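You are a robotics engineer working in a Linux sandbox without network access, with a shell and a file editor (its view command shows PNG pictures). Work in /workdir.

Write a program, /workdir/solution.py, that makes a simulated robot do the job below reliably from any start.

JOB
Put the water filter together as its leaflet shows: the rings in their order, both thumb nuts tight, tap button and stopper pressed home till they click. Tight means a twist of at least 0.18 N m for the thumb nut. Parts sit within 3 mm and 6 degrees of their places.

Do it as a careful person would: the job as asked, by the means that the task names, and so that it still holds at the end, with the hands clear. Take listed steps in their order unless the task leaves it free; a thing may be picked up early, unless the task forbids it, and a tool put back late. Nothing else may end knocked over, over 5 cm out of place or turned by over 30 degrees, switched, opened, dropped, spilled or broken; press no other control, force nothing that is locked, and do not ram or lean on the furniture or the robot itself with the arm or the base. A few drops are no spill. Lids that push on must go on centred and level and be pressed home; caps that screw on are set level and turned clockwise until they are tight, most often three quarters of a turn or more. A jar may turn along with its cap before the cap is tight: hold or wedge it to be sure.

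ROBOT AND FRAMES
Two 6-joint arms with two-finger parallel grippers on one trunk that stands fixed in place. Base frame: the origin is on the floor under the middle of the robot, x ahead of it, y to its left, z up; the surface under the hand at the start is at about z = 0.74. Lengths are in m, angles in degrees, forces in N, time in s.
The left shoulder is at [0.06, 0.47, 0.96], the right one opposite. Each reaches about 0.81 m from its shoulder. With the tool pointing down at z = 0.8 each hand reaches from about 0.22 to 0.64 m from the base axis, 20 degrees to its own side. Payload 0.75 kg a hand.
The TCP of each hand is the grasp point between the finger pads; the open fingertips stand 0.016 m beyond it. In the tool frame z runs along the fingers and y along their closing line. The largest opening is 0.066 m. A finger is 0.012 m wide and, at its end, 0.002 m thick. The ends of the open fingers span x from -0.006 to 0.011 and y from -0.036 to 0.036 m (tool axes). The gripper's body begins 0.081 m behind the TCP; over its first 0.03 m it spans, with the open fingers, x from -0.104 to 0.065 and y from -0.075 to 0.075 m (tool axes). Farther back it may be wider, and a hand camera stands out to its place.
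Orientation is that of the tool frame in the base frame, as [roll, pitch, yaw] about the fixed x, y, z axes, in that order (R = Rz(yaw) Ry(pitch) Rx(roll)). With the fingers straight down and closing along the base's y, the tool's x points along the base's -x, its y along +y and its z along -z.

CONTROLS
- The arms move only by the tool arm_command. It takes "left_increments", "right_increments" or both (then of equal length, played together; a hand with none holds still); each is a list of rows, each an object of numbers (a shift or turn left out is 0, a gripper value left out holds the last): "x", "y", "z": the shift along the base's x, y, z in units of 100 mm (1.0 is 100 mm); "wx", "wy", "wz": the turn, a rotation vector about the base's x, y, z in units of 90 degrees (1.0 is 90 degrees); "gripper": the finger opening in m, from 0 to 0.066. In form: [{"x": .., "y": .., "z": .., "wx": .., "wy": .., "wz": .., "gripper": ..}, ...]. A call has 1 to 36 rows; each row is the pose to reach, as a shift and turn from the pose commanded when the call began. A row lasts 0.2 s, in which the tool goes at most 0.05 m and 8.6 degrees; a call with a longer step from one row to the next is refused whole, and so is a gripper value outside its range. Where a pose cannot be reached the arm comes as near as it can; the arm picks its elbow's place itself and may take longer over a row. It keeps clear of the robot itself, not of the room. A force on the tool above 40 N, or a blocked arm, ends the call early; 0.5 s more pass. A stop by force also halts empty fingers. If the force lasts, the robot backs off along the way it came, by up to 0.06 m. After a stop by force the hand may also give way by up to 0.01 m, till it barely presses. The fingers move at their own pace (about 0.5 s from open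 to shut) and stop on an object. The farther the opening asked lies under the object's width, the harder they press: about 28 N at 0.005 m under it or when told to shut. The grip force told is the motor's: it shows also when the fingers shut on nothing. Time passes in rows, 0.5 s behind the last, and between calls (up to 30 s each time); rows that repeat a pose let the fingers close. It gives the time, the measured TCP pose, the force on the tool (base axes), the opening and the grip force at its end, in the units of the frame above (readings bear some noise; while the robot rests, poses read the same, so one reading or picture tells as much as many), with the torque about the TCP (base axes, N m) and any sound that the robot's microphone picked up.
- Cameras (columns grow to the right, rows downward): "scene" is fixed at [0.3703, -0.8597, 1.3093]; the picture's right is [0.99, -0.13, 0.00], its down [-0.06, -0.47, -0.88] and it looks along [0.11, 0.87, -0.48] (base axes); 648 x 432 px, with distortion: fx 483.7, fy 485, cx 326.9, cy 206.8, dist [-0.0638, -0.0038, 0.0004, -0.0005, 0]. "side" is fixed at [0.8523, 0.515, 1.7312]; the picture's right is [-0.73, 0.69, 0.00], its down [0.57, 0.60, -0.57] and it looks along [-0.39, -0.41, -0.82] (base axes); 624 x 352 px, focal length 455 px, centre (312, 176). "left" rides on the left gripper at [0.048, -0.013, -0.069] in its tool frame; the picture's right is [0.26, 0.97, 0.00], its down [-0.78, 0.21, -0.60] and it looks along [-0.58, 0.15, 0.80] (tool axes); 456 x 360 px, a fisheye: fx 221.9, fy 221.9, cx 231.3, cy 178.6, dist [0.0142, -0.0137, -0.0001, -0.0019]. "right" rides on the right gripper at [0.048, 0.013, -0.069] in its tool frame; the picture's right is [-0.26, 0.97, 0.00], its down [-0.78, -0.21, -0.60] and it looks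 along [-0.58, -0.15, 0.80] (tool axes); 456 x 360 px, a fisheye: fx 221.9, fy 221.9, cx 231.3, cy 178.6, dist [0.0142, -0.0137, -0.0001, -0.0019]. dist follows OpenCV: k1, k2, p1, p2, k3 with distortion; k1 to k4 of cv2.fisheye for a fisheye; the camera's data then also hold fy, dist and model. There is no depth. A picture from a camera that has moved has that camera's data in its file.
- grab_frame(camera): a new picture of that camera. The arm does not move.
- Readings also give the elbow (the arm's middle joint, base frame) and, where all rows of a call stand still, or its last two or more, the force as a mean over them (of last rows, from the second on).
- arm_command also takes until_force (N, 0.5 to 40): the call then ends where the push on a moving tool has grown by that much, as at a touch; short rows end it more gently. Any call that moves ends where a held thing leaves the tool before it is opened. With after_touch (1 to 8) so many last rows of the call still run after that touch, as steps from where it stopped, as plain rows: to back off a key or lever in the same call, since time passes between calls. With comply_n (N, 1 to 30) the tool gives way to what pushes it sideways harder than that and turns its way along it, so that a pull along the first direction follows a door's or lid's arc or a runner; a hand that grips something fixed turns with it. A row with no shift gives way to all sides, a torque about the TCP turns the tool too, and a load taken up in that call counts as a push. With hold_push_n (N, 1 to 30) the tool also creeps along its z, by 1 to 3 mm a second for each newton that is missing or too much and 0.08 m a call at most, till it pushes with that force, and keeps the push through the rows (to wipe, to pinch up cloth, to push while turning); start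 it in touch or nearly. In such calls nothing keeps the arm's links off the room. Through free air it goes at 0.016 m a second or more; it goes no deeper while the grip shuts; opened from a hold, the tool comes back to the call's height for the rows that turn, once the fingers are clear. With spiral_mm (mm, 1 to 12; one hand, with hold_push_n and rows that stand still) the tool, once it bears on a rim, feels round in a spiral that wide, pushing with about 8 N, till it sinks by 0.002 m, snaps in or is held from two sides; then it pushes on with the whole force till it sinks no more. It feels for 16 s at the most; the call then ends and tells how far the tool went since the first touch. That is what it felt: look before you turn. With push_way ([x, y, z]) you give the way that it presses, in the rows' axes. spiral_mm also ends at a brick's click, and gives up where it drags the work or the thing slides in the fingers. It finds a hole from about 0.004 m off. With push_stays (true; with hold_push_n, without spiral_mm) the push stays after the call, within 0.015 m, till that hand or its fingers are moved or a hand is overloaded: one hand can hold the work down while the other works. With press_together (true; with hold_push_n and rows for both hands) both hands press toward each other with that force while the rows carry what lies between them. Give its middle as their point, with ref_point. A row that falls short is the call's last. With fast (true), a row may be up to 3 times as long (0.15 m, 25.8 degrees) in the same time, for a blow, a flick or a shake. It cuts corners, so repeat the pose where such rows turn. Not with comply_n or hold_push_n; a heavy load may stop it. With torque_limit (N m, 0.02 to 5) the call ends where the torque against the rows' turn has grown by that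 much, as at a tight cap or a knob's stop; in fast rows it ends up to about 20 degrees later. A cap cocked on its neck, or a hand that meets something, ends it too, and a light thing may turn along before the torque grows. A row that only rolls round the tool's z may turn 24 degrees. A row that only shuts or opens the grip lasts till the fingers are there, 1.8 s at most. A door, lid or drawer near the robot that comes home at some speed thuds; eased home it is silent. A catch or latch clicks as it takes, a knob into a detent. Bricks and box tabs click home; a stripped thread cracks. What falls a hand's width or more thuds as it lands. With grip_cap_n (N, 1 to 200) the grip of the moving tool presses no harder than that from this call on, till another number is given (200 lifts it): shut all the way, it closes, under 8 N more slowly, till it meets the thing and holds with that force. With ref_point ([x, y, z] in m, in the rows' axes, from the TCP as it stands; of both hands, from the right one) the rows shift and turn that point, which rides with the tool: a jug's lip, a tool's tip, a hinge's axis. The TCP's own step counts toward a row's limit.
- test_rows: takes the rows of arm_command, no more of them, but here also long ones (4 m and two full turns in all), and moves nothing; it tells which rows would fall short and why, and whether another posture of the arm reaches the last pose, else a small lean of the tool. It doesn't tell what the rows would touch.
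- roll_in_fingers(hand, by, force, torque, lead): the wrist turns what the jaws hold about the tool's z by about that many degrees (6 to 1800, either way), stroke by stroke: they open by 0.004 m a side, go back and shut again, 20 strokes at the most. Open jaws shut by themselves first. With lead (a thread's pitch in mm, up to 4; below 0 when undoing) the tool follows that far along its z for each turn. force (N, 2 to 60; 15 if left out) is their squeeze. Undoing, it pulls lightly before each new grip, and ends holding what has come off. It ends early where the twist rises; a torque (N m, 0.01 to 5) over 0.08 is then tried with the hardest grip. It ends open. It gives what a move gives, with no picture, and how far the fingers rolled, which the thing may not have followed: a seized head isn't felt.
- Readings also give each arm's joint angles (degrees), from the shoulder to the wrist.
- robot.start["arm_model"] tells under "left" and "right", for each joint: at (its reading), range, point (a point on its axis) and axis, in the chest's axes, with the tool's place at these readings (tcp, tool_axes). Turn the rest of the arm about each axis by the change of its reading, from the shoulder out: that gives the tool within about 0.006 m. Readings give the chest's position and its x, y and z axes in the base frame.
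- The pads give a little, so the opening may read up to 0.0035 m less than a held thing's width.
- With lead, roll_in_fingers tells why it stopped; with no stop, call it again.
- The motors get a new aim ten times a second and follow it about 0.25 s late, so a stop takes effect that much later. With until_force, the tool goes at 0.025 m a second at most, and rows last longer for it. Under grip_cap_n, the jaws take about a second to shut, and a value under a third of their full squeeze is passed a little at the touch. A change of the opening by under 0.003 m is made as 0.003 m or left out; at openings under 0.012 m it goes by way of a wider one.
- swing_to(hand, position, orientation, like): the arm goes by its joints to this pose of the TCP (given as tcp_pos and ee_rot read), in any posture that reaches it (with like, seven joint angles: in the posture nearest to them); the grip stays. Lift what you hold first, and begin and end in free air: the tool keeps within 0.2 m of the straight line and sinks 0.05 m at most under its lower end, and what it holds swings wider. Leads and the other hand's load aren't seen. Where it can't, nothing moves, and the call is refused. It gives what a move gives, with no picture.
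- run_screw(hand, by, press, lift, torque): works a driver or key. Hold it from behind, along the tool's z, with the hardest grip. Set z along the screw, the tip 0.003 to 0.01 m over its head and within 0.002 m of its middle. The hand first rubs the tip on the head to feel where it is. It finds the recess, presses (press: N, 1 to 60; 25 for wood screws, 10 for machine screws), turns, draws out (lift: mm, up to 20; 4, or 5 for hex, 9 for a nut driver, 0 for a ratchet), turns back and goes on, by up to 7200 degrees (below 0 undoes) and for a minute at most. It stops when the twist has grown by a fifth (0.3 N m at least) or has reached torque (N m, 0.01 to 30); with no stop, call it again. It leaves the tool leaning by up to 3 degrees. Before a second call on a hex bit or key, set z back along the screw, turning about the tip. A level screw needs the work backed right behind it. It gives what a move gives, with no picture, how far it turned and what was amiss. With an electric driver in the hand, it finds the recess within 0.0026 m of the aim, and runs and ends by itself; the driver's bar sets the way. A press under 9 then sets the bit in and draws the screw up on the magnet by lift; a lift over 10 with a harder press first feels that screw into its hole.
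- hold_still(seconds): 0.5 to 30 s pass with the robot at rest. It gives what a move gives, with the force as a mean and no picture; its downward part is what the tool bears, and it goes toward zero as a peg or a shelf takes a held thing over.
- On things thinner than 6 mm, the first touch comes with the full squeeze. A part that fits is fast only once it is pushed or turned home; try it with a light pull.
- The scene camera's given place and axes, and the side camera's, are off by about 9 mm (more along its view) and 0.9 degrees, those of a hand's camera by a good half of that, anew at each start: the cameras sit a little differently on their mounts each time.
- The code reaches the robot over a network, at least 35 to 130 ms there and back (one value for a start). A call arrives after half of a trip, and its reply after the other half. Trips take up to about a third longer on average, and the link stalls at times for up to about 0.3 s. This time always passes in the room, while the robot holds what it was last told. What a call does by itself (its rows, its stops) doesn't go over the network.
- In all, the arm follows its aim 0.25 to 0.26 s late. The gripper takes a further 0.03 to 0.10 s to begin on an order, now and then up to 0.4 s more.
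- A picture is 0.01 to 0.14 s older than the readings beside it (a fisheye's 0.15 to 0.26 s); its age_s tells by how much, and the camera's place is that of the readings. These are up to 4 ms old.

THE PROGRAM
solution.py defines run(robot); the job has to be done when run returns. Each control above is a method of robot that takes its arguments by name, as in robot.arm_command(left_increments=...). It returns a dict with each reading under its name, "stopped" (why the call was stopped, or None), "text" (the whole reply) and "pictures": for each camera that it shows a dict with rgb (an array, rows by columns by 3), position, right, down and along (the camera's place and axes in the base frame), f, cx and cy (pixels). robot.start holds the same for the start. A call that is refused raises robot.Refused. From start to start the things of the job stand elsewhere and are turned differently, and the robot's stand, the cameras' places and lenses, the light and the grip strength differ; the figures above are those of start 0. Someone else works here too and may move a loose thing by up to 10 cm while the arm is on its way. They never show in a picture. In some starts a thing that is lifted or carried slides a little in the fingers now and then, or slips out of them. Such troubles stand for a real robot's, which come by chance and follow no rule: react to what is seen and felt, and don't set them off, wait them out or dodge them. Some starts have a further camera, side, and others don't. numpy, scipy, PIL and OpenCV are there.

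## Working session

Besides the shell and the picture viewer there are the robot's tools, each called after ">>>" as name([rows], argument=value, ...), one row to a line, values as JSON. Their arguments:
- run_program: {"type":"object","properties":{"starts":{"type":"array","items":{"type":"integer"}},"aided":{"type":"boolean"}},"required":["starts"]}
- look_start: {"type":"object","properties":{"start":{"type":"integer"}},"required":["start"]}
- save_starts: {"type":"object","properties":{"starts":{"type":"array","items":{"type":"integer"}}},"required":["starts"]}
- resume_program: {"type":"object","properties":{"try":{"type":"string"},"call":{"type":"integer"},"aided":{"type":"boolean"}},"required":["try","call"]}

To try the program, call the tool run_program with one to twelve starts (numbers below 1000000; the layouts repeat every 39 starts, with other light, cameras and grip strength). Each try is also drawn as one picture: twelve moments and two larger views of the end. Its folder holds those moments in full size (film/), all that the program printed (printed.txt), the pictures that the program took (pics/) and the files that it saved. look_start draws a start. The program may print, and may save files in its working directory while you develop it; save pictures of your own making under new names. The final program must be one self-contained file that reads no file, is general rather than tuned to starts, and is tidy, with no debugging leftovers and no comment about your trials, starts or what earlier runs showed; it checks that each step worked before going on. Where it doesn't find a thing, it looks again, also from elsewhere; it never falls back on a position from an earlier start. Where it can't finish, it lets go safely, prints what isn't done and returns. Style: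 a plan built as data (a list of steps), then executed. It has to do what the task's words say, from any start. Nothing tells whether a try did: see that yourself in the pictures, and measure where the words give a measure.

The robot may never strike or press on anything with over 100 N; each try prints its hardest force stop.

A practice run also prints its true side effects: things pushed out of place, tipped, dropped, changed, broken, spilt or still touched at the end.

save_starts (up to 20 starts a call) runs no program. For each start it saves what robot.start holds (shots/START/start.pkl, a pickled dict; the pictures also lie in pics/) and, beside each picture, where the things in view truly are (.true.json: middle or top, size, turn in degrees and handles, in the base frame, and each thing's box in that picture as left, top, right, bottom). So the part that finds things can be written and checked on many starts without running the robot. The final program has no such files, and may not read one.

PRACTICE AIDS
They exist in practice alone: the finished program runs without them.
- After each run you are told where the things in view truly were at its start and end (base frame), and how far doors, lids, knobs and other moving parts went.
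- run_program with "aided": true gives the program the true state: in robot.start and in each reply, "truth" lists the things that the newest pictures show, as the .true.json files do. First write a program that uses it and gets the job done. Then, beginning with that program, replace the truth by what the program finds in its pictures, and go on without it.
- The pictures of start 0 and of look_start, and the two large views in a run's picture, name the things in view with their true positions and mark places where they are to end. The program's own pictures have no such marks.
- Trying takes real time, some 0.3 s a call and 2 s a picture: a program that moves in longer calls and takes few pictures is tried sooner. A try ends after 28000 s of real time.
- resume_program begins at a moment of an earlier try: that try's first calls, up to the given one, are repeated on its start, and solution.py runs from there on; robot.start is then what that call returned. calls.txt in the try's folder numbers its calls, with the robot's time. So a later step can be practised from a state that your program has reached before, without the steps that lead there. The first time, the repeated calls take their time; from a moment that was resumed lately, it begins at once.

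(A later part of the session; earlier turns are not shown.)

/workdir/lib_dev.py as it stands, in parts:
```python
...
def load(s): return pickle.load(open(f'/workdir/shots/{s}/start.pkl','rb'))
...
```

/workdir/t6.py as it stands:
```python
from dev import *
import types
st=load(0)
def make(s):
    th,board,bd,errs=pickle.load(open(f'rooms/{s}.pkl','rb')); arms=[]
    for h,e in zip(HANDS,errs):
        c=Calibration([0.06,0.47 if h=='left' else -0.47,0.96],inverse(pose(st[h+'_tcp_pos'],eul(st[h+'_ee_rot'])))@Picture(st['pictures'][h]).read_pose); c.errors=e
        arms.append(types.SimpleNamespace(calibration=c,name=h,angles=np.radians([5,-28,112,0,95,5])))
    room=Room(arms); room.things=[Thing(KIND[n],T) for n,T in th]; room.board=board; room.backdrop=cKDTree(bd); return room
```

```bash
cd /workdir; cat dry.py; cat dry2.py; ls shots | head -50 | tr '\n' ' '
```

```text
from t6 import *
import io, contextlib
LAY=pickle.load(open('layouts.pkl','rb')); ROOMS=sorted(int(f[6:-4]) for f in glob.glob('rooms/*.pkl'))
far=lambda p: math.hypot(p[0]-0.06,abs(p[1])-0.47)
run.__globals__["ATTEMPTS"]=3
def synth(seed):
    r=np.random.default_rng(seed); n=r.choice(ROOMS); room=make(n); B=room.board
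    def rel(m): return [(KIND[k],inverse(LAY[m]['board'])@p) for k,p,_,_ in LAY[m]['things']]
    def some(kind,side):
        c=sorted([p for k,p in rel(r.integers(39)) if k is kind],key=lambda p:p[1,3]); p=B@c[side]
        return Thing(kind,shifted(p,np.r_[r.normal(0,0.004,2),0]))
    room.things=[]
    for kind in (BASE,TANK,LID)+tuple(k for k in KINDS if k not in (BASE,TANK,LID)):
        for side in range(kind.count):
            for tries in range(500):
                t=some(kind,side)
                if kind is BASE and r.random()<0.15: t.pose=t.pose@spun(math.pi/2*r.integers(1,4))
                P=carry(t.pose,kind.rims[:,:3])
                if t.place[0]>0.205 and far(t.place)<0.728 and (kind is not BASE or far(carry(t.pose,[0.116,0,0]))<0.715) and P[:,0].max()<0.73 and room.backdrop.query(P[:,:2])[0].min()>0.01 and abs(room.ground_distance(P).min())<0.004 and all(norm(o.place[:2]-t.place[:2])>o.kind.radius+kind.radius+0.008 and o.kind.distance(carry(inverse(o.pose),P)).min()>0.01 for o in room.things): break
            else: return synth(seed+100000)
            room.things.append(t)
    return room,n
EV=[]
class DArm(Arm):
    def __init__(s,a): s.name,s.calibration=a.name,a.calibration; s.angles=REST*MIRROR[a.name]; s.opening=WIDE_OPEN; s.held=None; s.clicked=True; s.reply={}; s.want=0
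    def follow(s,postures,grip=None,**k):
        if comfort(postures).min()<-s.leeway: raise Trouble(f"the {s.name} arm cannot go that way")
        s.angles=postures[-1]; s.opening=s.opening if grip is None else grip
    def close_in(s,goal,point,way=-UP):
        s.follow(s.calibration.angles(np.vstack([straight_path(s.tool,shifted(goal,-0.03*way),0.01),straight_path(shifted(goal,-0.03*way),goal,0.004)]))); return 0
    def lower(s,h):
        if s.held: h=max(h,s.tool[2,3]-max(ROOM.ground_distance(carry(s.tool@s.held.pose,s.held.kind.rims[:,:3])).min(),0))
        s.go_straight(shifted(s.tool,(h-s.tool[2,3])*UP)); return 0
    def relax(s): pass
    def set_grip(s,o): s.opening=o or s.want
    def look(s): return View(None,s.calibration,s.angles,s.opening)
class Dry(Assembler):
    def __init__(s,robot):
        s.room=ROOM; s.arms=ROOM.arms=[DArm(a) for a in ROOM.arms]; s.built={(BASE,0):ROOM.things[0]}; s.last_seen=[]
    def survey(s): pass
    def search(s,*a): pass
    def search_on_things(s,*a): pass
    def clicked(s): return True
    def confirm(s,arm,thing): arm.want=thing.kind.width-0.001; return np.zeros(3)
    def see_in_hand(s,arm,view): pass
    def see_nut(s,arm,nut): pass
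    def base_stands(s,v): return True
    def find_base_again(s): s.look_at(carry(s.base.pose,[0.03,0,0.19]),0.12,1)
    def inspect(s,t):
        if t not in ROOM.things: return None
        n=len(s.look_at(t.place+t.kind.top*UP,0.035+t.kind.radius))
        if n<2: EV.append(f'views{n}:{t.kind.name[:6]}')
        t.doubted=False; return t
    def check(s,step,part,v): part.pose=s.goal(step,[]).pose
    def stroke(s,arm,nut,count):
        if not hasattr(nut,'n'): nut.n=1; EV.append(f'st{count*4+4}')
        return 2,True
    def pick(s,t,m):
        if m.cost>5: EV.append(f'c{m.cost:.0f}:{t.kind.name[:6]}')
        super().pick(t,m)
    def set_down(s,a,st): EV.append('S'+a.held.kind.name[:4]); return super().set_down(a,st)
    def draw_base(s): EV.append('D'); super().draw_base()
_T=Trouble.__init__
def _t(s,m): EV.append('X('+m.replace('the ','')+')'); _T(s,m)
Trouble.__init__=_t
if __name__=='__main__':
    run.__globals__["Assembler"]=Dry
    for s in sys.argv[1:]:
        ROOM,n=synth(int(s)); EV.clear(); t0=time.time(); b=ROOM.things[0].pose; head=f"{s} L{n} base{b[:2,3].round(2)}{deg(math.atan2(b[1,0],b[0,0])):.0f}"
        o=io.StringIO()
        with contextlib.redirect_stdout(o): run(types.SimpleNamespace(Refused=KeyboardInterrupt))
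        o=o.getvalue().strip(); print(head,'OK' if o=='The filter is put together.' else 'FAIL '+o[:90],' '.join(EV[:24]),f'{time.time()-t0:.0f}s',flush=True)
from dry import *
import dry
G=run.__globals__; G['Assembler']=Dry
def brief(x):
    if isinstance(x,Thing): return f"{x.kind.name}{(x.place*1e3).round().tolist()}t{tilt_of(x.pose):.0f}"
    if isinstance(x,Move): return f"{x.arm.name} lean{180-tilt_of(x.tool):.0f} c{x.cost:.1f} ->{'FINAL' if x.stop.final else (x.stop.pose[:3,3].round(2).tolist(),round(tilt_of(x.stop.pose)))}"
    return str(x)
for n in ('plan_move','plan_fetch','find_blocker'):
    def w(f,n):
        def g(*a,**k):
            t=time.time(); r=f(*a,**k); print(n,brief(a[1]),'=',brief(r),EV[-2:],f'{time.time()-t:.0f}s',flush=True); return r
        return g
    G[n]=w(G[n],n)
def plot(room,name):
    a=np.full((520,1100,3),255,np.uint8); px=lambda p:(int(550-p[1]*800),int((0.8-p[0])*800))
    cv2.polylines(a,[np.array([px(p) for p in carry(room.board,[[.165,.44,0],[.165,-.44,0],[-.165,-.44,0],[-.165,.44,0]])])],True,(0,0,0))
    for p in room.backdrop.data[::7]: cv2.circle(a,px(p),1,(150,150,150))
    for t in room.things:
        for p in carry(t.pose,t.kind.rims[:,:3]): cv2.circle(a,px(p),1,(200,0,0))
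        cv2.putText(a,f'{t.kind.name[:5]}{tilt_of(t.pose):.0f}',px(t.place),0,0.4,(0,0,255))
    return a
if __name__=='__main__':
    dry.ROOM,n=synth(int(sys.argv[1])); a=plot(dry.ROOM,''); tile([a],'a',1)
    if len(sys.argv)<3: run(types.SimpleNamespace(Refused=KeyboardInterrupt)); tile([a,plot(dry.ROOM,'')],'a',1)
0 1 10 11 12 13 14 15 16 17 18 19 2 20 21 22 23 24 25 26 27 28 29 3 30 31 32 33 34 35 36 37 38 4 5 6 7 8 9 
```

```bash
cd /workdir; python - <<'EOF'
import pickle,math,numpy as np
L=pickle.load(open('layouts.pkl','rb'))
o=[]
for m in range(39):
    p=[p for k,p,_,_ in L[m]['things'] if k in('base','filter base')][0]
    o.append((round(math.degrees(math.atan2(p[1,0],p[0,0]))),m,p[:2,3].round(2).tolist()))
for x in sorted(o): print(x,end=' ')
EOF
timeout 560 python dry2.py 4 2>&1 | cut -c1-220 | head -30
```

```text
(-180, 1, [0.51, -0.02]) (-180, 5, [0.58, -0.03]) (-180, 15, [0.48, -0.03]) (-180, 35, [0.43, -0.0]) (-180, 37, [0.48, -0.11]) (-179, 3, [0.44, -0.03]) (-179, 4, [0.52, -0.05]) (-179, 16, [0.43, 0.07]) (-179, 18, [0.48, -0.12]) (-179, 19, [0.43, 0.07]) (-179, 20, [0.54, -0.04]) (-179, 26, [0.48, -0.07]) (-178, 6, [0.48, -0.1]) (-178, 29, [0.48, -0.03]) (-177, 9, [0.56, 0.05]) (-177, 10, [0.44, 0.06]) (-177, 25, [0.5, -0.03]) (-177, 31, [0.55, -0.03]) (-176, 21, [0.49, -0.01]) (-175, 7, [0.59, 0.01]) (-89, 22, [0.61, -0.02]) (171, 2, [0.52, 0.04]) (176, 32, [0.51, 0.06]) (177, 13, [0.44, -0.02]) (177, 28, [0.47, -0.05]) (177, 38, [0.53, -0.0]) (178, 0, [0.44, 0.1]) (179, 8, [0.49, -0.11]) (179, 11, [0.52, 0.0]) (179, 12, [0.48, -0.0]) (179, 14, [0.48, -0.05]) (179, 17, [0.48, -0.04]) (179, 23, [0.48, 0.06]) (179, 24, [0.51, -0.04]) (179, 27, [0.42, 0.06]) (179, 30, [0.55, 0.01]) (179, 33, [0.52, -0.06]) (179, 36, [0.53, -0.04]) (180, 34, [0.48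, -0.03]) plan_fetch sand ring[314.0, -10.0, 761.0]t0 = right lean0 c0.8 ->([0.4, -0.27, 0.76], 0) ['D'] 2s
plan_fetch tap button[496.0, 107.0, 761.0]t0 = left lean21 c6.2 ->([0.34, 0.23, 0.76], 0) ['D', 'X(tap is out of reach)'] 4s
find_blocker tap button[496.0, 107.0, 761.0]t0 = upper tank[506.0, 223.0, 805.0]t0 ['D', 'X(tap is out of reach)'] 5s
plan_fetch upper tank[506.0, 223.0, 805.0]t0 = left lean6 c0.1 ->([0.57, 0.32, 0.8], 0) ['D', 'X(tap is out of reach)'] 1s
plan_fetch tap button[496.0, 107.0, 761.0]t0 = left lean12 c0.9 ->([0.39, 0.23, 0.76], 0) ['X(tap is out of reach)', 'Suppe'] 2s
plan_move tap button[394.0, 226.0, 760.0]t0 = None ['Suppe', 'Stap '] 16s
plan_fetch tap button[394.0, 226.0, 760.0]t0 = left lean0 c0.5 ->([0.39, 0.23, 0.76], 0) ['Suppe', 'Stap '] 2s
plan_move tap button[394.0, 226.0, 760.0]t0 = None ['Stap ', 'Stap '] 15s
plan_fetch tap button[394.0, 226.0, 760.0]t0 = left lean0 c0.5 ->([0.39, 0.23, 0.76], 0) ['Stap ', 'Stap '] 2s
plan_move tap button[394.0, 226.0, 760.0]t0 = None ['Stap ', 'Stap '] 16s
plan_fetch tap button[394.0, 226.0, 760.0]t0 = left lean0 c0.5 ->([0.39, 0.23, 0.76], 0) ['Stap ', 'Stap '] 2s
plan_move tap button[394.0, 226.0, 760.0]t0 = None ['Stap ', 'Stap '] 13s
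plan_fetch tap button[394.0, 226.0, 760.0]t0 = left lean0 c0.5 ->([0.39, 0.23, 0.76], 0) ['Stap ', 'Stap '] 2s
plan_move tap button[394.0, 226.0, 760.0]t0 = None ['Stap ', 'Stap '] 13s
plan_fetch tap button[394.0, 226.0, 760.0]t0 = left lean0 c0.5 ->([0.39, 0.23, 0.76], 0) ['Stap ', 'Stap '] 2s
plan_move tap button[394.0, 226.0, 761.0]t0 = None ['Stap ', 'Stap '] 13s
plan_fetch tap button[394.0, 226.0, 761.0]t0 = left lean0 c0.5 ->([0.39, 0.23, 0.76], 0) ['Stap ', 'Stap '] 2s
plan_move tap button[394.0, 226.0, 760.0]t0 = None ['Stap ', 'X(tap button could not be gripped as its place asks)'] 12s
plan_fetch tap button[394.0, 226.0, 760.0]t0 = left lean0 c0.7 ->([0.39, 0.23, 0.76], 0) ['Stap ', 'X(tap button could not be gripped as its place asks)'] 2s
plan_move tap button[394.0, 226.0, 761.0]t0 = None ['X(tap button could not be gripped as its place asks)', 'Stap '] 12s
plan_fetch tap button[394.0, 226.0, 761.0]t0 = left lean0 c0.7 ->([0.39, 0.23, 0.76], 0) ['X(tap button could not be gripped as its place asks)', 'Stap '] 2s
plan_move tap button[394.0, 226.0, 760.0]t0 = None ['Stap ', 'Stap '] 13s
plan_fetch tap button[394.0, 226.0, 760.0]t0 = left lean0 c0.7 ->([0.39, 0.23, 0.76], 0) ['Stap ', 'Stap '] 2s
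plan_move tap button[394.0, 226.0, 760.0]t0 = None ['Stap ', 'Stap '] 13s
plan_fetch tap button[394.0, 226.0, 760.0]t0 = left lean0 c0.7 ->([0.39, 0.23, 0.76], 0) ['Stap ', 'Stap '] 2s
plan_move tap button[394.0, 226.0, 761.0]t0 = None ['Stap ', 'Stap '] 13s
plan_fetch tap button[394.0, 226.0, 761.0]t0 = left lean0 c0.7 ->([0.39, 0.23, 0.76], 0) ['Stap ', 'Stap '] 2s
plan_move tap button[394.0, 226.0, 760.0]t0 = None ['Stap ', 'Stap '] 13s
plan_fetch tap button[394.0, 226.0, 760.0]t0 = left lean0 c0.7 ->([0.39, 0.23, 0.76], 0) ['Stap ', 'Stap '] 2s
plan_move tap button[394.0, 226.0, 760.0]t0 = None ['Stap ', 'X(tap button could not be gripped as its place asks)'] 13s
```

```bash
cd /workdir; cat src/*.py > solution.py; python -m py_compile solution.py; rm -rf src_049; cp -r src src_049; grep -n "open(\|pickle\|truth\|print(" solution.py; wc -l solution.py
```

```text
2218:        print(f"The hands are not clear: {error}.")
2220:        print(f"Stopped, because {trouble}. Not done: {', '.join(map(str, to_do))}.")
2222:        print("The filter is put together.")
2222 solution.py
```

>>> run_program(starts=[294,296,298,300,301,303,305,308,295,304,317,319])

```text
start 294: the program ran to its end; ended at 2742 s after 1408 calls; force stops 0; side effects: none; picture: runs/049_start294/film.png
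truly, at the start (base frame, m): filter base middle [0.471, -0.018, 0.861], turned -86.0 degrees; rubber seat middle [0.274, 0.039, 0.754], turned -118.0 degrees; mineral ring middle [0.364, 0.301, 0.761], turned -167.0 degrees; upper tank middle [0.55, 0.351, 0.804], turned 158.0 degrees; carbon ring middle [0.291, 0.167, 0.761], turned -66.0 degrees; ceramic candle middle [0.479, 0.143, 0.783], turned -58.0 degrees; rubber seat middle [0.298, -0.425, 0.753], turned 112.0 degrees; mineral ring middle [0.333, -0.293, 0.761], turned -164.0 degrees; carbon ring middle [0.331, -0.144, 0.761], turned 5.0 degrees; sand ring middle [0.286, 0.35, 0.761], turned -132.0 degrees; sand ring middle [0.298, -0.069, 0.761], turned 14.0 degrees; ceramic candle middle [0.481, -0.167, 0.783], turned 57.0 degrees; tank lid middle [0.537, -0.304, 0.769], turned 3.0 degrees; thumb nut middle [0.39, 0.19, 0.76], turned -41.0 degrees; thumb nut middle [0.508, -0.446, 0.76], turned -101.0 degrees; filler stopper middle [0.603, -0.154, 0.764], turned 24.0 degrees
truly, at the end (base frame, m): filter base middle [0.448, 0.015, 0.861], turned -152.0 degrees; rubber seat middle [0.491, 0.016, 0.889], turned -75.0 degrees; mineral ring middle [0.491, 0.016, 0.903], turned 21.0 degrees; upper tank middle [0.457, -0.002, 0.937], turned -178.0 degrees; carbon ring middle [0.491, 0.016, 0.921], turned -47.0 degrees; ceramic candle middle [0.491, 0.016, 0.925], turned -87.0 degrees; rubber seat middle [0.422, -0.021, 0.889], turned -58.0 degrees; mineral ring middle [0.423, -0.02, 0.903], turned -120.0 degrees; carbon ring middle [0.423, -0.021, 0.921], turned 12.0 degrees; sand ring middle [0.491, 0.016, 0.939], turned -124.0 degrees; sand ring middle [0.423, -0.021, 0.939], turned -3.0 degrees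; ceramic candle middle [0.423, -0.021, 0.925], turned -31.0 degrees; tank lid middle [0.458, -0.002, 0.999], turned 86.0 degrees; thumb nut middle [0.491, 0.016, 0.964], turned -134.0 degrees; thumb nut middle [0.423, -0.021, 0.964], turned -134.0 degrees; filler stopper middle [0.458, -0.002, 1.018], turned 12.0 degrees
The filter is put together.

start 296: the program ran to its end; ended at 2484 s after 1298 calls; force stops 0; side effects: none; picture: runs/049_start296/film.png
truly, at the start (base frame, m): filter base middle [0.457, 0.061, 0.861], turned -91.0 degrees; rubber seat middle [0.341, 0.305, 0.756], turned 111.0 degrees; mineral ring middle [0.469, 0.199, 0.761], turned 149.0 degrees; upper tank middle [0.503, 0.34, 0.804], turned -91.0 degrees; carbon ring middle [0.308, 0.521, 0.755], turned 92.0 degrees; ceramic candle middle [0.295, 0.191, 0.783], turned 51.0 degrees; rubber seat middle [0.288, -0.38, 0.755], turned -65.0 degrees; mineral ring middle [0.364, -0.276, 0.761], turned 152.0 degrees; carbon ring middle [0.258, -0.122, 0.757], turned -122.0 degrees; sand ring middle [0.462, 0.484, 0.761], turned 164.0 degrees; sand ring middle [0.294, 0.028, 0.761], turned 147.0 degrees; ceramic candle middle [0.394, -0.083, 0.783], turned -91.0 degrees; tank lid middle [0.524, -0.258, 0.769], turned -9.0 degrees; thumb nut middle [0.268, 0.405, 0.751], turned -20.0 degrees; thumb nut middle [0.388, -0.197, 0.76], turned 78.0 degrees; filler stopper middle [0.677, 0.19, 0.752], turned -106.0 degrees
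truly, at the end (base frame, m): filter base middle [0.454, 0.064, 0.861], turned -92.0 degrees; rubber seat middle [0.474, 0.103, 0.889], turned 15.0 degrees; mineral ring middle [0.475, 0.102, 0.903], turned 53.0 degrees; upper tank middle [0.474, 0.064, 0.937], turned -175.0 degrees; carbon ring middle [0.475, 0.103, 0.921], turned -36.0 degrees; ceramic candle middle [0.476, 0.102, 0.925], turned 124.0 degrees; rubber seat middle [0.472, 0.025, 0.889], turned -172.0 degrees; mineral ring middle [0.472, 0.025, 0.903], turned -113.0 degrees; carbon ring middle [0.472, 0.025, 0.921], turned 104.0 degrees; sand ring middle [0.475, 0.103, 0.939], turned 176.0 degrees; sand ring middle [0.472, 0.025, 0.939], turned 112.0 degrees; ceramic candle middle [0.473, 0.025, 0.925], turned -43.0 degrees; tank lid middle [0.475, 0.064, 0.999], turned 77.0 degrees; thumb nut middle [0.475, 0.103, 0.964], turned 106.0 degrees; thumb nut middle [0.472, 0.025, 0.964], turned 86.0 degrees; filler stopper middle [0.475, 0.064, 1.018], turned 35.0 degrees
The filter is put together.

start 298: the program ran to its end; ended at 2649 s after 1372 calls; force stops 0; side effects: none; picture: runs/049_start298/film.png
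truly, at the start (base frame, m): filter base middle [0.475, -0.034, 0.861], turned -86.0 degrees; rubber seat middle [0.286, 0.06, 0.756], turned -90.0 degrees; mineral ring middle [0.489, 0.143, 0.761], turned 85.0 degrees; upper tank middle [0.513, 0.357, 0.804], turned -68.0 degrees; carbon ring middle [0.586, 0.184, 0.761], turned -110.0 degrees; ceramic candle middle [0.27, 0.3, 0.783], turned -139.0 degrees; rubber seat middle [0.453, -0.459, 0.756], turned 170.0 degrees; mineral ring middle [0.329, -0.11, 0.761], turned -174.0 degrees; carbon ring middle [0.365, -0.273, 0.761], turned -49.0 degrees; sand ring middle [0.3, 0.162, 0.761], turned 169.0 degrees; sand ring middle [0.284, -0.04, 0.759], turned 108.0 degrees; ceramic candle middle [0.424, -0.183, 0.783], turned -86.0 degrees; tank lid middle [0.532, -0.311, 0.769], turned -86.0 degrees; thumb nut middle [0.247, 0.387, 0.754], turned -113.0 degrees; thumb nut middle [0.336, -0.495, 0.751], turned -109.0 degrees; filler stopper middle [0.575, -0.168, 0.764], turned 9.0 degrees
truly, at the end (base frame, m): filter base middle [0.472, -0.035, 0.861], turned -87.0 degrees; rubber seat middle [0.489, 0.005, 0.889], turned -17.0 degrees; mineral ring middle [0.489, 0.006, 0.903], turned 121.0 degrees; upper tank middle [0.491, -0.033, 0.937], turned -31.0 degrees; carbon ring middle [0.488, 0.005, 0.921], turned -151.0 degrees; ceramic candle middle [0.489, 0.005, 0.925], turned -77.0 degrees; rubber seat middle [0.493, -0.073, 0.889], turned 145.0 degrees; mineral ring middle [0.494, -0.072, 0.903], turned 113.0 degrees; carbon ring middle [0.494, -0.072, 0.921], turned -122.0 degrees; sand ring middle [0.488, 0.005, 0.939], turned 132.0 degrees; sand ring middle [0.494, -0.072, 0.939], turned -3.0 degrees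; ceramic candle middle [0.493, -0.072, 0.925], turned -134.0 degrees; tank lid middle [0.492, -0.033, 0.999], turned -116.0 degrees; thumb nut middle [0.489, 0.005, 0.964], turned -112.0 degrees; thumb nut middle [0.493, -0.072, 0.964], turned -43.0 degrees; filler stopper middle [0.492, -0.033, 1.018], turned -16.0 degrees
The filter is put together.

start 300: the program ran to its end; ended at 2287 s after 1162 calls; force stops 0; side effects: none; picture: runs/049_start300/film.png
truly, at the start (base frame, m): filter base middle [0.396, 0.064, 0.861], turned -91.0 degrees; rubber seat middle [0.425, 0.205, 0.756], turned -92.0 degrees; mineral ring middle [0.236, 0.485, 0.761], turned 114.0 degrees; upper tank middle [0.521, 0.369, 0.804], turned -107.0 degrees; carbon ring middle [0.304, 0.506, 0.761], turned 30.0 degrees; ceramic candle middle [0.338, 0.211, 0.783], turned -91.0 degrees; rubber seat middle [0.249, -0.348, 0.756], turned 72.0 degrees; mineral ring middle [0.211, -0.188, 0.761], turned 130.0 degrees; carbon ring middle [0.25, 0.125, 0.761], turned 69.0 degrees; sand ring middle [0.289, 0.402, 0.761], turned 31.0 degrees; sand ring middle [0.21, -0.068, 0.761], turned -112.0 degrees; ceramic candle middle [0.322, -0.09, 0.783], turned -33.0 degrees; tank lid middle [0.482, -0.246, 0.769], turned -111.0 degrees; thumb nut middle [0.384, 0.484, 0.76], turned -177.0 degrees; thumb nut middle [0.27, -0.275, 0.76], turned 33.0 degrees; filler stopper middle [0.292, -0.185, 0.764], turned 171.0 degrees
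truly, at the end (base frame, m): filter base middle [0.389, 0.067, 0.861], turned -92.0 degrees; rubber seat middle [0.41, 0.105, 0.889], turned -32.0 degrees; mineral ring middle [0.41, 0.105, 0.903], turned 151.0 degrees; upper tank middle [0.409, 0.066, 0.937], turned -119.0 degrees; carbon ring middle [0.41, 0.105, 0.921], turned -33.0 degrees; ceramic candle middle [0.411, 0.105, 0.925], turned -109.0 degrees; rubber seat middle [0.406, 0.028, 0.889], turned 11.0 degrees; mineral ring middle [0.407, 0.028, 0.903], turned 21.0 degrees; carbon ring middle [0.407, 0.027, 0.921], turned 129.0 degrees; sand ring middle [0.41, 0.104, 0.939], turned -4.0 degrees; sand ring middle [0.406, 0.027, 0.939], turned -4.0 degrees; tank lid middle [0.409, 0.066, 0.999], turned -15.0 degrees; thumb nut middle [0.41, 0.105, 0.964], turned 60.0 degrees; thumb nut middle [0.407, 0.027, 0.964], turned -119.0 degrees; filler stopper middle [0.409, 0.066, 1.018], turned 100.0 degrees; tap button middle [0.293, 0.071, 0.823], turned 169.0 degrees
The filter is put together.

start 301: the program ran to its end; ended at 2465 s after 1317 calls; force stops 0; side effects: none; picture: runs/049_start301/film.png
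truly, at the start (base frame, m): filter base middle [0.454, -0.045, 0.861], turned -92.0 degrees; rubber seat middle [0.26, 0.041, 0.753], turned -111.0 degrees; upper tank middle [0.503, 0.234, 0.804], turned -92.0 degrees; carbon ring middle [0.418, 0.11, 0.761], turned -77.0 degrees; ceramic candle middle [0.495, 0.102, 0.783], turned 164.0 degrees; rubber seat middle [0.25, -0.469, 0.755], turned 31.0 degrees; mineral ring middle [0.448, -0.245, 0.761], turned -174.0 degrees; carbon ring middle [0.355, -0.196, 0.761], turned -93.0 degrees; sand ring middle [0.303, 0.241, 0.761], turned -47.0 degrees; sand ring middle [0.25, -0.115, 0.756], turned -51.0 degrees; ceramic candle middle [0.208, -0.042, 0.767], turned -90.0 degrees; tank lid middle [0.511, -0.45, 0.769], turned 91.0 degrees; thumb nut middle [0.34, 0.417, 0.748], turned 18.0 degrees; thumb nut middle [0.365, -0.338, 0.76], turned 177.0 degrees; filler stopper middle [0.554, -0.198, 0.764], turned -92.0 degrees; tap button middle [0.438, 0.358, 0.761], turned 149.0 degrees
truly, at the end (base frame, m): filter base middle [0.454, -0.046, 0.861], turned -91.0 degrees; rubber seat middle [0.474, -0.007, 0.889], turned 129.0 degrees; upper tank middle [0.474, -0.047, 0.937], turned 174.0 degrees; carbon ring middle [0.475, -0.007, 0.921], turned -134.0 degrees; ceramic candle middle [0.475, -0.008, 0.925], turned -169.0 degrees; rubber seat middle [0.473, -0.085, 0.889], turned -65.0 degrees; mineral ring middle [0.473, -0.085, 0.903], turned 152.0 degrees; carbon ring middle [0.474, -0.085, 0.921], turned -151.0 degrees; sand ring middle [0.475, -0.007, 0.939], turned -127.0 degrees; ceramic candle middle [0.474, -0.085, 0.925], turned 145.0 degrees; tank lid middle [0.474, -0.046, 0.999], turned 67.0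 degrees; thumb nut middle [0.474, -0.007, 0.964], turned 169.0 degrees; thumb nut middle [0.473, -0.085, 0.964], turned 39.0 degrees; filler stopper middle [0.474, -0.046, 1.018], turned -116.0 degrees; tap button middle [0.358, -0.044, 0.823], turned -150.0 degrees
The filter is put together.

start 303: the program ran to its end; ended at 2909 s after 1468 calls; force stops 0; side effects: none; picture: runs/049_start303/film.png
truly, at the start (base frame, m): filter base middle [0.532, 0.006, 0.861], turned -91.0 degrees; rubber seat middle [0.344, 0.194, 0.754], turned 71.0 degrees; mineral ring middle [0.425, 0.242, 0.761], turned -118.0 degrees; upper tank middle [0.641, 0.37, 0.804], turned -88.0 degrees; carbon ring middle [0.656, 0.152, 0.761], turned 47.0 degrees; ceramic candle middle [0.475, 0.152, 0.783], turned -91.0 degrees; rubber seat middle [0.333, -0.426, 0.755], turned 105.0 degrees; mineral ring middle [0.328, -0.349, 0.757], turned -109.0 degrees; carbon ring middle [0.364, -0.242, 0.761], turned 67.0 degrees; sand ring middle [0.502, 0.226, 0.761], turned -180.0 degrees; sand ring middle [0.352, -0.01, 0.761], turned 7.0 degrees; ceramic candle middle [0.445, -0.455, 0.778], turned 141.0 degrees; tank lid middle [0.566, -0.275, 0.769], turned -91.0 degrees; thumb nut middle [0.566, 0.244, 0.76], turned -33.0 degrees; thumb nut middle [0.442, -0.255, 0.76], turned 52.0 degrees; filler stopper middle [0.48, -0.147, 0.764], turned -105.0 degrees
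truly, at the end (base frame, m): filter base middle [0.542, 0.013, 0.861], turned -85.0 degrees; rubber seat middle [0.558, 0.054, 0.889], turned 175.0 degrees; mineral ring middle [0.558, 0.053, 0.903], turned -40.0 degrees; upper tank middle [0.562, 0.015, 0.937], turned -66.0 degrees; carbon ring middle [0.558, 0.054, 0.921], turned 41.0 degrees; ceramic candle middle [0.558, 0.053, 0.925], turned -21.0 degrees; rubber seat middle [0.565, -0.024, 0.889], turned 28.0 degrees; mineral ring middle [0.565, -0.023, 0.903], turned 147.0 degrees; carbon ring middle [0.565, -0.024, 0.921], turned 156.0 degrees; sand ring middle [0.558, 0.053, 0.939], turned -101.0 degrees; sand ring middle [0.565, -0.023, 0.939], turned 35.0 degrees; ceramic candle middle [0.566, -0.023, 0.925], turned -104.0 degrees; tank lid middle [0.563, 0.015, 0.999], turned -7.0 degrees; thumb nut middle [0.558, 0.054, 0.964], turned 171.0 degrees; thumb nut middle [0.565, -0.024, 0.964], turned 24.0 degrees; filler stopper middle [0.563, 0.015, 1.018], turned -46.0 degrees
The filter is put together.

start 305: the program ran to its end; ended at 2947 s after 1467 calls; force stops 4, the hardest at 60 N; side effects: none; picture: runs/049_start305/film.png
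truly, at the start (base frame, m): filter base middle [0.487, 0.064, 0.861], turned -94.0 degrees; rubber seat middle [0.305, 0.189, 0.755], turned 1.0 degrees; mineral ring middle [0.322, 0.269, 0.761], turned -73.0 degrees; upper tank middle [0.576, 0.403, 0.804], turned 9.0 degrees; carbon ring middle [0.606, 0.253, 0.761], turned 74.0 degrees; ceramic candle middle [0.438, 0.213, 0.783], turned -94.0 degrees; rubber seat middle [0.284, -0.062, 0.754], turned 160.0 degrees; mineral ring middle [0.359, -0.242, 0.761], turned 74.0 degrees; carbon ring middle [0.466, -0.396, 0.755], turned -117.0 degrees; sand ring middle [0.369, 0.358, 0.761], turned 161.0 degrees; sand ring middle [0.313, 0.044, 0.761], turned -31.0 degrees; ceramic candle middle [0.368, -0.109, 0.783], turned -112.0 degrees; tank lid middle [0.506, -0.218, 0.769], turned -94.0 degrees; thumb nut middle [0.399, 0.282, 0.76], turned -131.0 degrees; thumb nut middle [0.339, -0.361, 0.76], turned 178.0 degrees; filler stopper middle [0.518, -0.072, 0.764], turned 157.0 degrees
truly, at the end (base frame, m): filter base middle [0.482, 0.065, 0.861], turned -95.0 degrees; rubber seat middle [0.505, 0.102, 0.889], turned 169.0 degrees; mineral ring middle [0.506, 0.102, 0.903], turned -14.0 degrees; upper tank middle [0.502, 0.063, 0.937], turned -15.0 degrees; carbon ring middle [0.506, 0.102, 0.921], turned 1.0 degrees; ceramic candle middle [0.506, 0.102, 0.925], turned -45.0 degrees; rubber seat middle [0.498, 0.025, 0.889], turned -127.0 degrees; mineral ring middle [0.498, 0.025, 0.903], turned -1.0 degrees; carbon ring middle [0.498, 0.025, 0.921], turned 40.0 degrees; sand ring middle [0.506, 0.102, 0.939], turned 64.0 degrees; sand ring middle [0.498, 0.025, 0.939], turned -79.0 degrees; ceramic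 candle middle [0.498, 0.025, 0.925], turned -88.0 degrees; tank lid middle [0.502, 0.063, 0.999], turned -10.0 degrees; thumb nut middle [0.505, 0.102, 0.964], turned -154.0 degrees; thumb nut middle [0.498, 0.024, 0.964], turned 37.0 degrees; filler stopper middle [0.502, 0.063, 1.018], turned 134.0 degrees
The filter is put together.

start 308: the program ran to its end; ended at 2157 s after 1201 calls; force stops 0; side effects: none; picture: runs/049_start308/film.png
truly, at the start (base frame, m): filter base middle [0.406, 0.003, 0.861], turned -89.0 degrees; rubber seat middle [0.452, 0.14, 0.756], turned 92.0 degrees; mineral ring middle [0.214, -0.059, 0.758], turned 85.0 degrees; upper tank middle [0.537, 0.304, 0.804], turned -131.0 degrees; carbon ring middle [0.257, 0.425, 0.761], turned 20.0 degrees; ceramic candle middle [0.246, 0.185, 0.783], turned -53.0 degrees; rubber seat middle [0.23, -0.33, 0.756], turned 168.0 degrees; mineral ring middle [0.214, -0.262, 0.757], turned 94.0 degrees; carbon ring middle [0.234, -0.447, 0.758], turned -168.0 degrees; sand ring middle [0.246, 0.35, 0.761], turned -59.0 degrees; sand ring middle [0.226, -0.127, 0.761], turned -130.0 degrees; ceramic candle middle [0.437, -0.139, 0.783], turned 111.0 degrees; tank lid middle [0.476, -0.353, 0.769], turned -5.0 degrees; thumb nut middle [0.325, 0.46, 0.748], turned 31.0 degrees; thumb nut middle [0.294, -0.389, 0.76], turned 8.0 degrees; filler stopper middle [0.569, -0.18, 0.757], turned 40.0 degrees
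truly, at the end (base frame, m): filter base middle [0.407, 0.003, 0.861], turned -89.0 degrees; rubber seat middle [0.425, 0.043, 0.889], turned 104.0 degrees; mineral ring middle [0.425, 0.042, 0.903], turned -72.0 degrees; upper tank middle [0.427, 0.003, 0.937], turned 149.0 degrees; carbon ring middle [0.426, 0.042, 0.921], turned -124.0 degrees; ceramic candle middle [0.425, 0.043, 0.925], turned -112.0 degrees; rubber seat middle [0.428, -0.036, 0.889], turned 61.0 degrees; mineral ring middle [0.427, -0.035, 0.903], turned -101.0 degrees; carbon ring middle [0.427, -0.035, 0.921], turned 7.0 degrees; sand ring middle [0.426, 0.043, 0.939], turned 26.0 degrees; sand ring middle [0.427, -0.035, 0.939], turned 125.0 degrees; ceramic candle middle [0.428, -0.035, 0.925], turned 100.0 degrees; tank lid middle [0.427, 0.004, 0.999], turned 103.0 degrees; thumb nut middle [0.426, 0.042, 0.964], turned 170.0 degrees; thumb nut middle [0.427, -0.036, 0.964], turned 51.0 degrees; filler stopper middle [0.427, 0.004, 1.018], turned 62.0 degrees
The filter is put together.

start 295: the program ran to its end; ended at 3496 s after 1848 calls; force stops 0; side effects: none; picture: runs/049_start295/film.png
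truly, at the start (base frame, m): filter base middle [0.608, -0.041, 0.861], turned 1.0 degrees; rubber seat middle [0.409, 0.104, 0.756], turned -91.0 degrees; mineral ring middle [0.39, 0.33, 0.761], turned 22.0 degrees; upper tank middle [0.629, 0.308, 0.804], turned -162.0 degrees; carbon ring middle [0.547, 0.154, 0.761], turned 174.0 degrees; ceramic candle middle [0.387, 0.029, 0.783], turned -91.0 degrees; rubber seat middle [0.41, -0.407, 0.756], turned 69.0 degrees; mineral ring middle [0.699, -0.204, 0.758], turned -134.0 degrees; carbon ring middle [0.6, -0.193, 0.761], turned 101.0 degrees; sand ring middle [0.379, 0.434, 0.761], turned -118.0 degrees; sand ring middle [0.375, -0.084, 0.761], turned -7.0 degrees; ceramic candle middle [0.622, 0.149, 0.783], turned -85.0 degrees; tank lid middle [0.635, -0.371, 0.769], turned 74.0 degrees; thumb nut middle [0.5, 0.475, 0.748], turned 96.0 degrees; thumb nut middle [0.379, -0.246, 0.76], turned 127.0 degrees; filler stopper middle [0.489, -0.205, 0.764], turned 2.0 degrees
truly, at the end (base frame, m): filter base middle [0.559, -0.107, 0.861], turned -15.0 degrees; rubber seat middle [0.526, -0.078, 0.889], turned -49.0 degrees; mineral ring middle [0.526, -0.078, 0.903], turned 100.0 degrees; upper tank middle [0.564, -0.088, 0.937], turned 157.0 degrees; carbon ring middle [0.526, -0.078, 0.921], turned 119.0 degrees; ceramic candle middle [0.601, -0.098, 0.925], turned -135.0 degrees; rubber seat middle [0.601, -0.099, 0.889], turned 27.0 degrees; mineral ring middle [0.601, -0.099, 0.903], turned -92.0 degrees; carbon ring middle [0.601, -0.099, 0.921], turned 105.0 degrees; sand ring middle [0.526, -0.078, 0.939], turned -76.0 degrees; sand ring middle [0.601, -0.099, 0.939], turned -73.0 degrees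; ceramic candle middle [0.527, -0.079, 0.925], turned -152.0 degrees; tank lid middle [0.564, -0.088, 0.999], turned 62.0 degrees; thumb nut middle [0.526, -0.078, 0.964], turned 29.0 degrees; thumb nut middle [0.601, -0.099, 0.964], turned -62.0 degrees; filler stopper middle [0.564, -0.088, 1.018], turned 50.0 degrees
The filter is put together.

start 304: the program ran to its end; ended at 2814 s after 1430 calls; force stops 0; side effects: none; picture: runs/049_start304/film.png
truly, at the start (base frame, m): filter base middle [0.54, -0.031, 0.861], turned -88.0 degrees; rubber seat middle [0.657, 0.203, 0.756], turned 55.0 degrees; mineral ring middle [0.389, 0.388, 0.761], turned -66.0 degrees; upper tank middle [0.535, 0.421, 0.803], turned 86.0 degrees; carbon ring middle [0.416, 0.254, 0.761], turned 13.0 degrees; ceramic candle middle [0.365, -0.072, 0.783], turned -139.0 degrees; rubber seat middle [0.446, -0.474, 0.756], turned -123.0 degrees; mineral ring middle [0.389, -0.347, 0.761], turned 149.0 degrees; carbon ring middle [0.404, -0.246, 0.761], turned -175.0 degrees; sand ring middle [0.397, 0.325, 0.761], turned -179.0 degrees; sand ring middle [0.544, 0.115, 0.761], turned -69.0 degrees; ceramic candle middle [0.486, -0.178, 0.783], turned -88.0 degrees; tank lid middle [0.553, -0.315, 0.769], turned -84.0 degrees; thumb nut middle [0.328, 0.3, 0.751], turned -140.0 degrees; thumb nut middle [0.568, -0.45, 0.76], turned -101.0 degrees; filler stopper middle [0.559, -0.18, 0.764], turned -76.0 degrees
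truly, at the end (base frame, m): filter base middle [0.49, 0.013, 0.861], turned -147.0 degrees; rubber seat middle [0.533, 0.018, 0.889], turned -52.0 degrees; mineral ring middle [0.532, 0.018, 0.903], turned 136.0 degrees; upper tank middle [0.501, -0.003, 0.937], turned -44.0 degrees; carbon ring middle [0.532, 0.018, 0.921], turned -121.0 degrees; ceramic candle middle [0.532, 0.018, 0.925], turned 152.0 degrees; rubber seat middle [0.468, -0.025, 0.889], turned -52.0 degrees; mineral ring middle [0.468, -0.024, 0.903], turned -175.0 degrees; carbon ring middle [0.468, -0.024, 0.921], turned -151.0 degrees; sand ring middle [0.532, 0.019, 0.939], turned 0.0 degrees; ceramic candle middle [0.468, -0.025, 0.925], turned 142.0 degrees; tank lid middle [0.501, -0.003, 0.999], turned 1.0 degrees; thumb nut middle [0.533, 0.019, 0.964], turned 146.0 degrees; thumb nut middle [0.468, -0.024, 0.964], turned -145.0 degrees; filler stopper middle [0.501, -0.003, 1.018], turned -112.0 degrees; tap button middle [0.436, 0.094, 0.823], turned 4.0 degrees
The filter is put together.

start 317: the program ran to its end; ended at 3074 s after 1576 calls; force stops 0; side effects: none; picture: runs/049_start317/film.png
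truly, at the start (base frame, m): filter base middle [0.56, -0.035, 0.861], turned -90.0 degrees; rubber seat middle [0.415, 0.109, 0.756], turned 105.0 degrees; mineral ring middle [0.552, 0.394, 0.761], turned -152.0 degrees; upper tank middle [0.599, 0.245, 0.804], turned -90.0 degrees; carbon ring middle [0.478, 0.426, 0.755], turned 114.0 degrees; ceramic candle middle [0.516, 0.098, 0.783], turned 88.0 degrees; rubber seat middle [0.404, -0.49, 0.752], turned -8.0 degrees; mineral ring middle [0.417, -0.313, 0.761], turned -90.0 degrees; carbon ring middle [0.436, -0.242, 0.761], turned 8.0 degrees; sand ring middle [0.384, 0.412, 0.758], turned 144.0 degrees; sand ring middle [0.413, -0.056, 0.761], turned 107.0 degrees; ceramic candle middle [0.438, -0.383, 0.783], turned 6.0 degrees; tank lid middle [0.604, -0.286, 0.769], turned 138.0 degrees; thumb nut middle [0.481, 0.281, 0.76], turned 5.0 degrees; thumb nut middle [0.569, -0.456, 0.76], turned -153.0 degrees; filler stopper middle [0.36, -0.214, 0.753], turned -142.0 degrees
truly, at the end (base frame, m): filter base middle [0.517, -0.033, 0.861], turned -85.0 degrees; rubber seat middle [0.532, 0.008, 0.889], turned 50.0 degrees; mineral ring middle [0.533, 0.007, 0.903], turned -124.0 degrees; upper tank middle [0.537, -0.031, 0.937], turned -68.0 degrees; carbon ring middle [0.532, 0.008, 0.921], turned -22.0 degrees; ceramic candle middle [0.533, 0.007, 0.925], turned 140.0 degrees; rubber seat middle [0.54, -0.07, 0.889], turned -25.0 degrees; mineral ring middle [0.54, -0.07, 0.903], turned 7.0 degrees; carbon ring middle [0.54, -0.07, 0.921], turned -60.0 degrees; sand ring middle [0.532, 0.008, 0.939], turned -12.0 degrees; sand ring middle [0.54, -0.069, 0.939], turned -20.0 degrees; ceramic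 candle middle [0.54, -0.069, 0.925], turned -39.0 degrees; tank lid middle [0.537, -0.031, 0.999], turned 126.0 degrees; thumb nut middle [0.533, 0.008, 0.964], turned -146.0 degrees; thumb nut middle [0.54, -0.07, 0.964], turned 115.0 degrees; filler stopper middle [0.537, -0.031, 1.018], turned -82.0 degrees
The filter is put together.

start 319: the program ran to its end; ended at 2822 s after 1415 calls; force stops 0; side effects: none; picture: runs/049_start319/film.png
truly, at the start (base frame, m): filter base middle [0.569, 0.006, 0.861], turned -86.0 degrees; rubber seat middle [0.347, 0.096, 0.756], turned -132.0 degrees; mineral ring middle [0.337, 0.44, 0.761], turned -49.0 degrees; upper tank middle [0.558, 0.298, 0.804], turned -88.0 degrees; carbon ring middle [0.391, 0.241, 0.761], turned -142.0 degrees; ceramic candle middle [0.638, 0.153, 0.783], turned -156.0 degrees; rubber seat middle [0.383, -0.409, 0.756], turned -83.0 degrees; mineral ring middle [0.35, -0.274, 0.759], turned -108.0 degrees; carbon ring middle [0.367, 0.016, 0.761], turned -49.0 degrees; sand ring middle [0.32, 0.368, 0.757], turned 70.0 degrees; sand ring middle [0.42, -0.053, 0.761], turned -79.0 degrees; ceramic candle middle [0.475, -0.131, 0.783], turned -88.0 degrees; tank lid middle [0.564, -0.411, 0.769], turned -51.0 degrees; thumb nut middle [0.417, 0.313, 0.76], turned 87.0 degrees; thumb nut middle [0.424, -0.201, 0.76], turned 68.0 degrees; filler stopper middle [0.576, -0.125, 0.764], turned -157.0 degrees
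truly, at the end (base frame, m): filter base middle [0.531, -0.007, 0.861], turned -87.0 degrees; rubber seat middle [0.548, 0.032, 0.889], turned 177.0 degrees; mineral ring middle [0.548, 0.033, 0.903], turned -160.0 degrees; upper tank middle [0.55, -0.007, 0.937], turned 179.0 degrees; carbon ring middle [0.548, 0.033, 0.921], turned 131.0 degrees; ceramic candle middle [0.548, 0.032, 0.925], turned -170.0 degrees; rubber seat middle [0.553, -0.045, 0.889], turned -135.0 degrees; mineral ring middle [0.553, -0.045, 0.903], turned 90.0 degrees; carbon ring middle [0.552, -0.045, 0.921], turned -11.0 degrees; sand ring middle [0.548, 0.033, 0.939], turned -120.0 degrees; sand ring middle [0.552, -0.045, 0.939], turned -51.0 degrees; ceramic candle middle [0.553, -0.045, 0.925], turned -126.0 degrees; tank lid middle [0.551, -0.007, 0.999], turned -75.0 degrees; thumb nut middle [0.548, 0.033, 0.964], turned -87.0 degrees; thumb nut middle [0.553, -0.045, 0.964], turned -86.0 degrees; filler stopper middle [0.551, -0.007, 1.018], turned 176.0 degrees
The filter is put together.
```

```bash
cd /workdir; ls runs/049_start305 runs/049_start305/film | head -30; head -5 runs/049_start305/calls.txt | cut -c1-300; grep -n -i "stop" runs/049_start305/calls.txt | cut -c1-260 | head -30; ls runs/049_start305/pics | wc -l
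```

```text
runs/049_start305:
calls.txt
film
film.png
pics
printed.txt
solution.py

runs/049_start305/film:
00_0s.png
01_57s.png
02_139s.png
03_281s.png
04_442s.png
05_682s.png
06_985s.png
07_1217s.png
08_1503s.png
09_1955s.png
10_2416s.png
11_2947s.png
1 4.6 s arm_command
2 9.2 s arm_command
3 9.4 s grab_frame
4 14.6 s arm_command
5 14.7 s grab_frame
598
```

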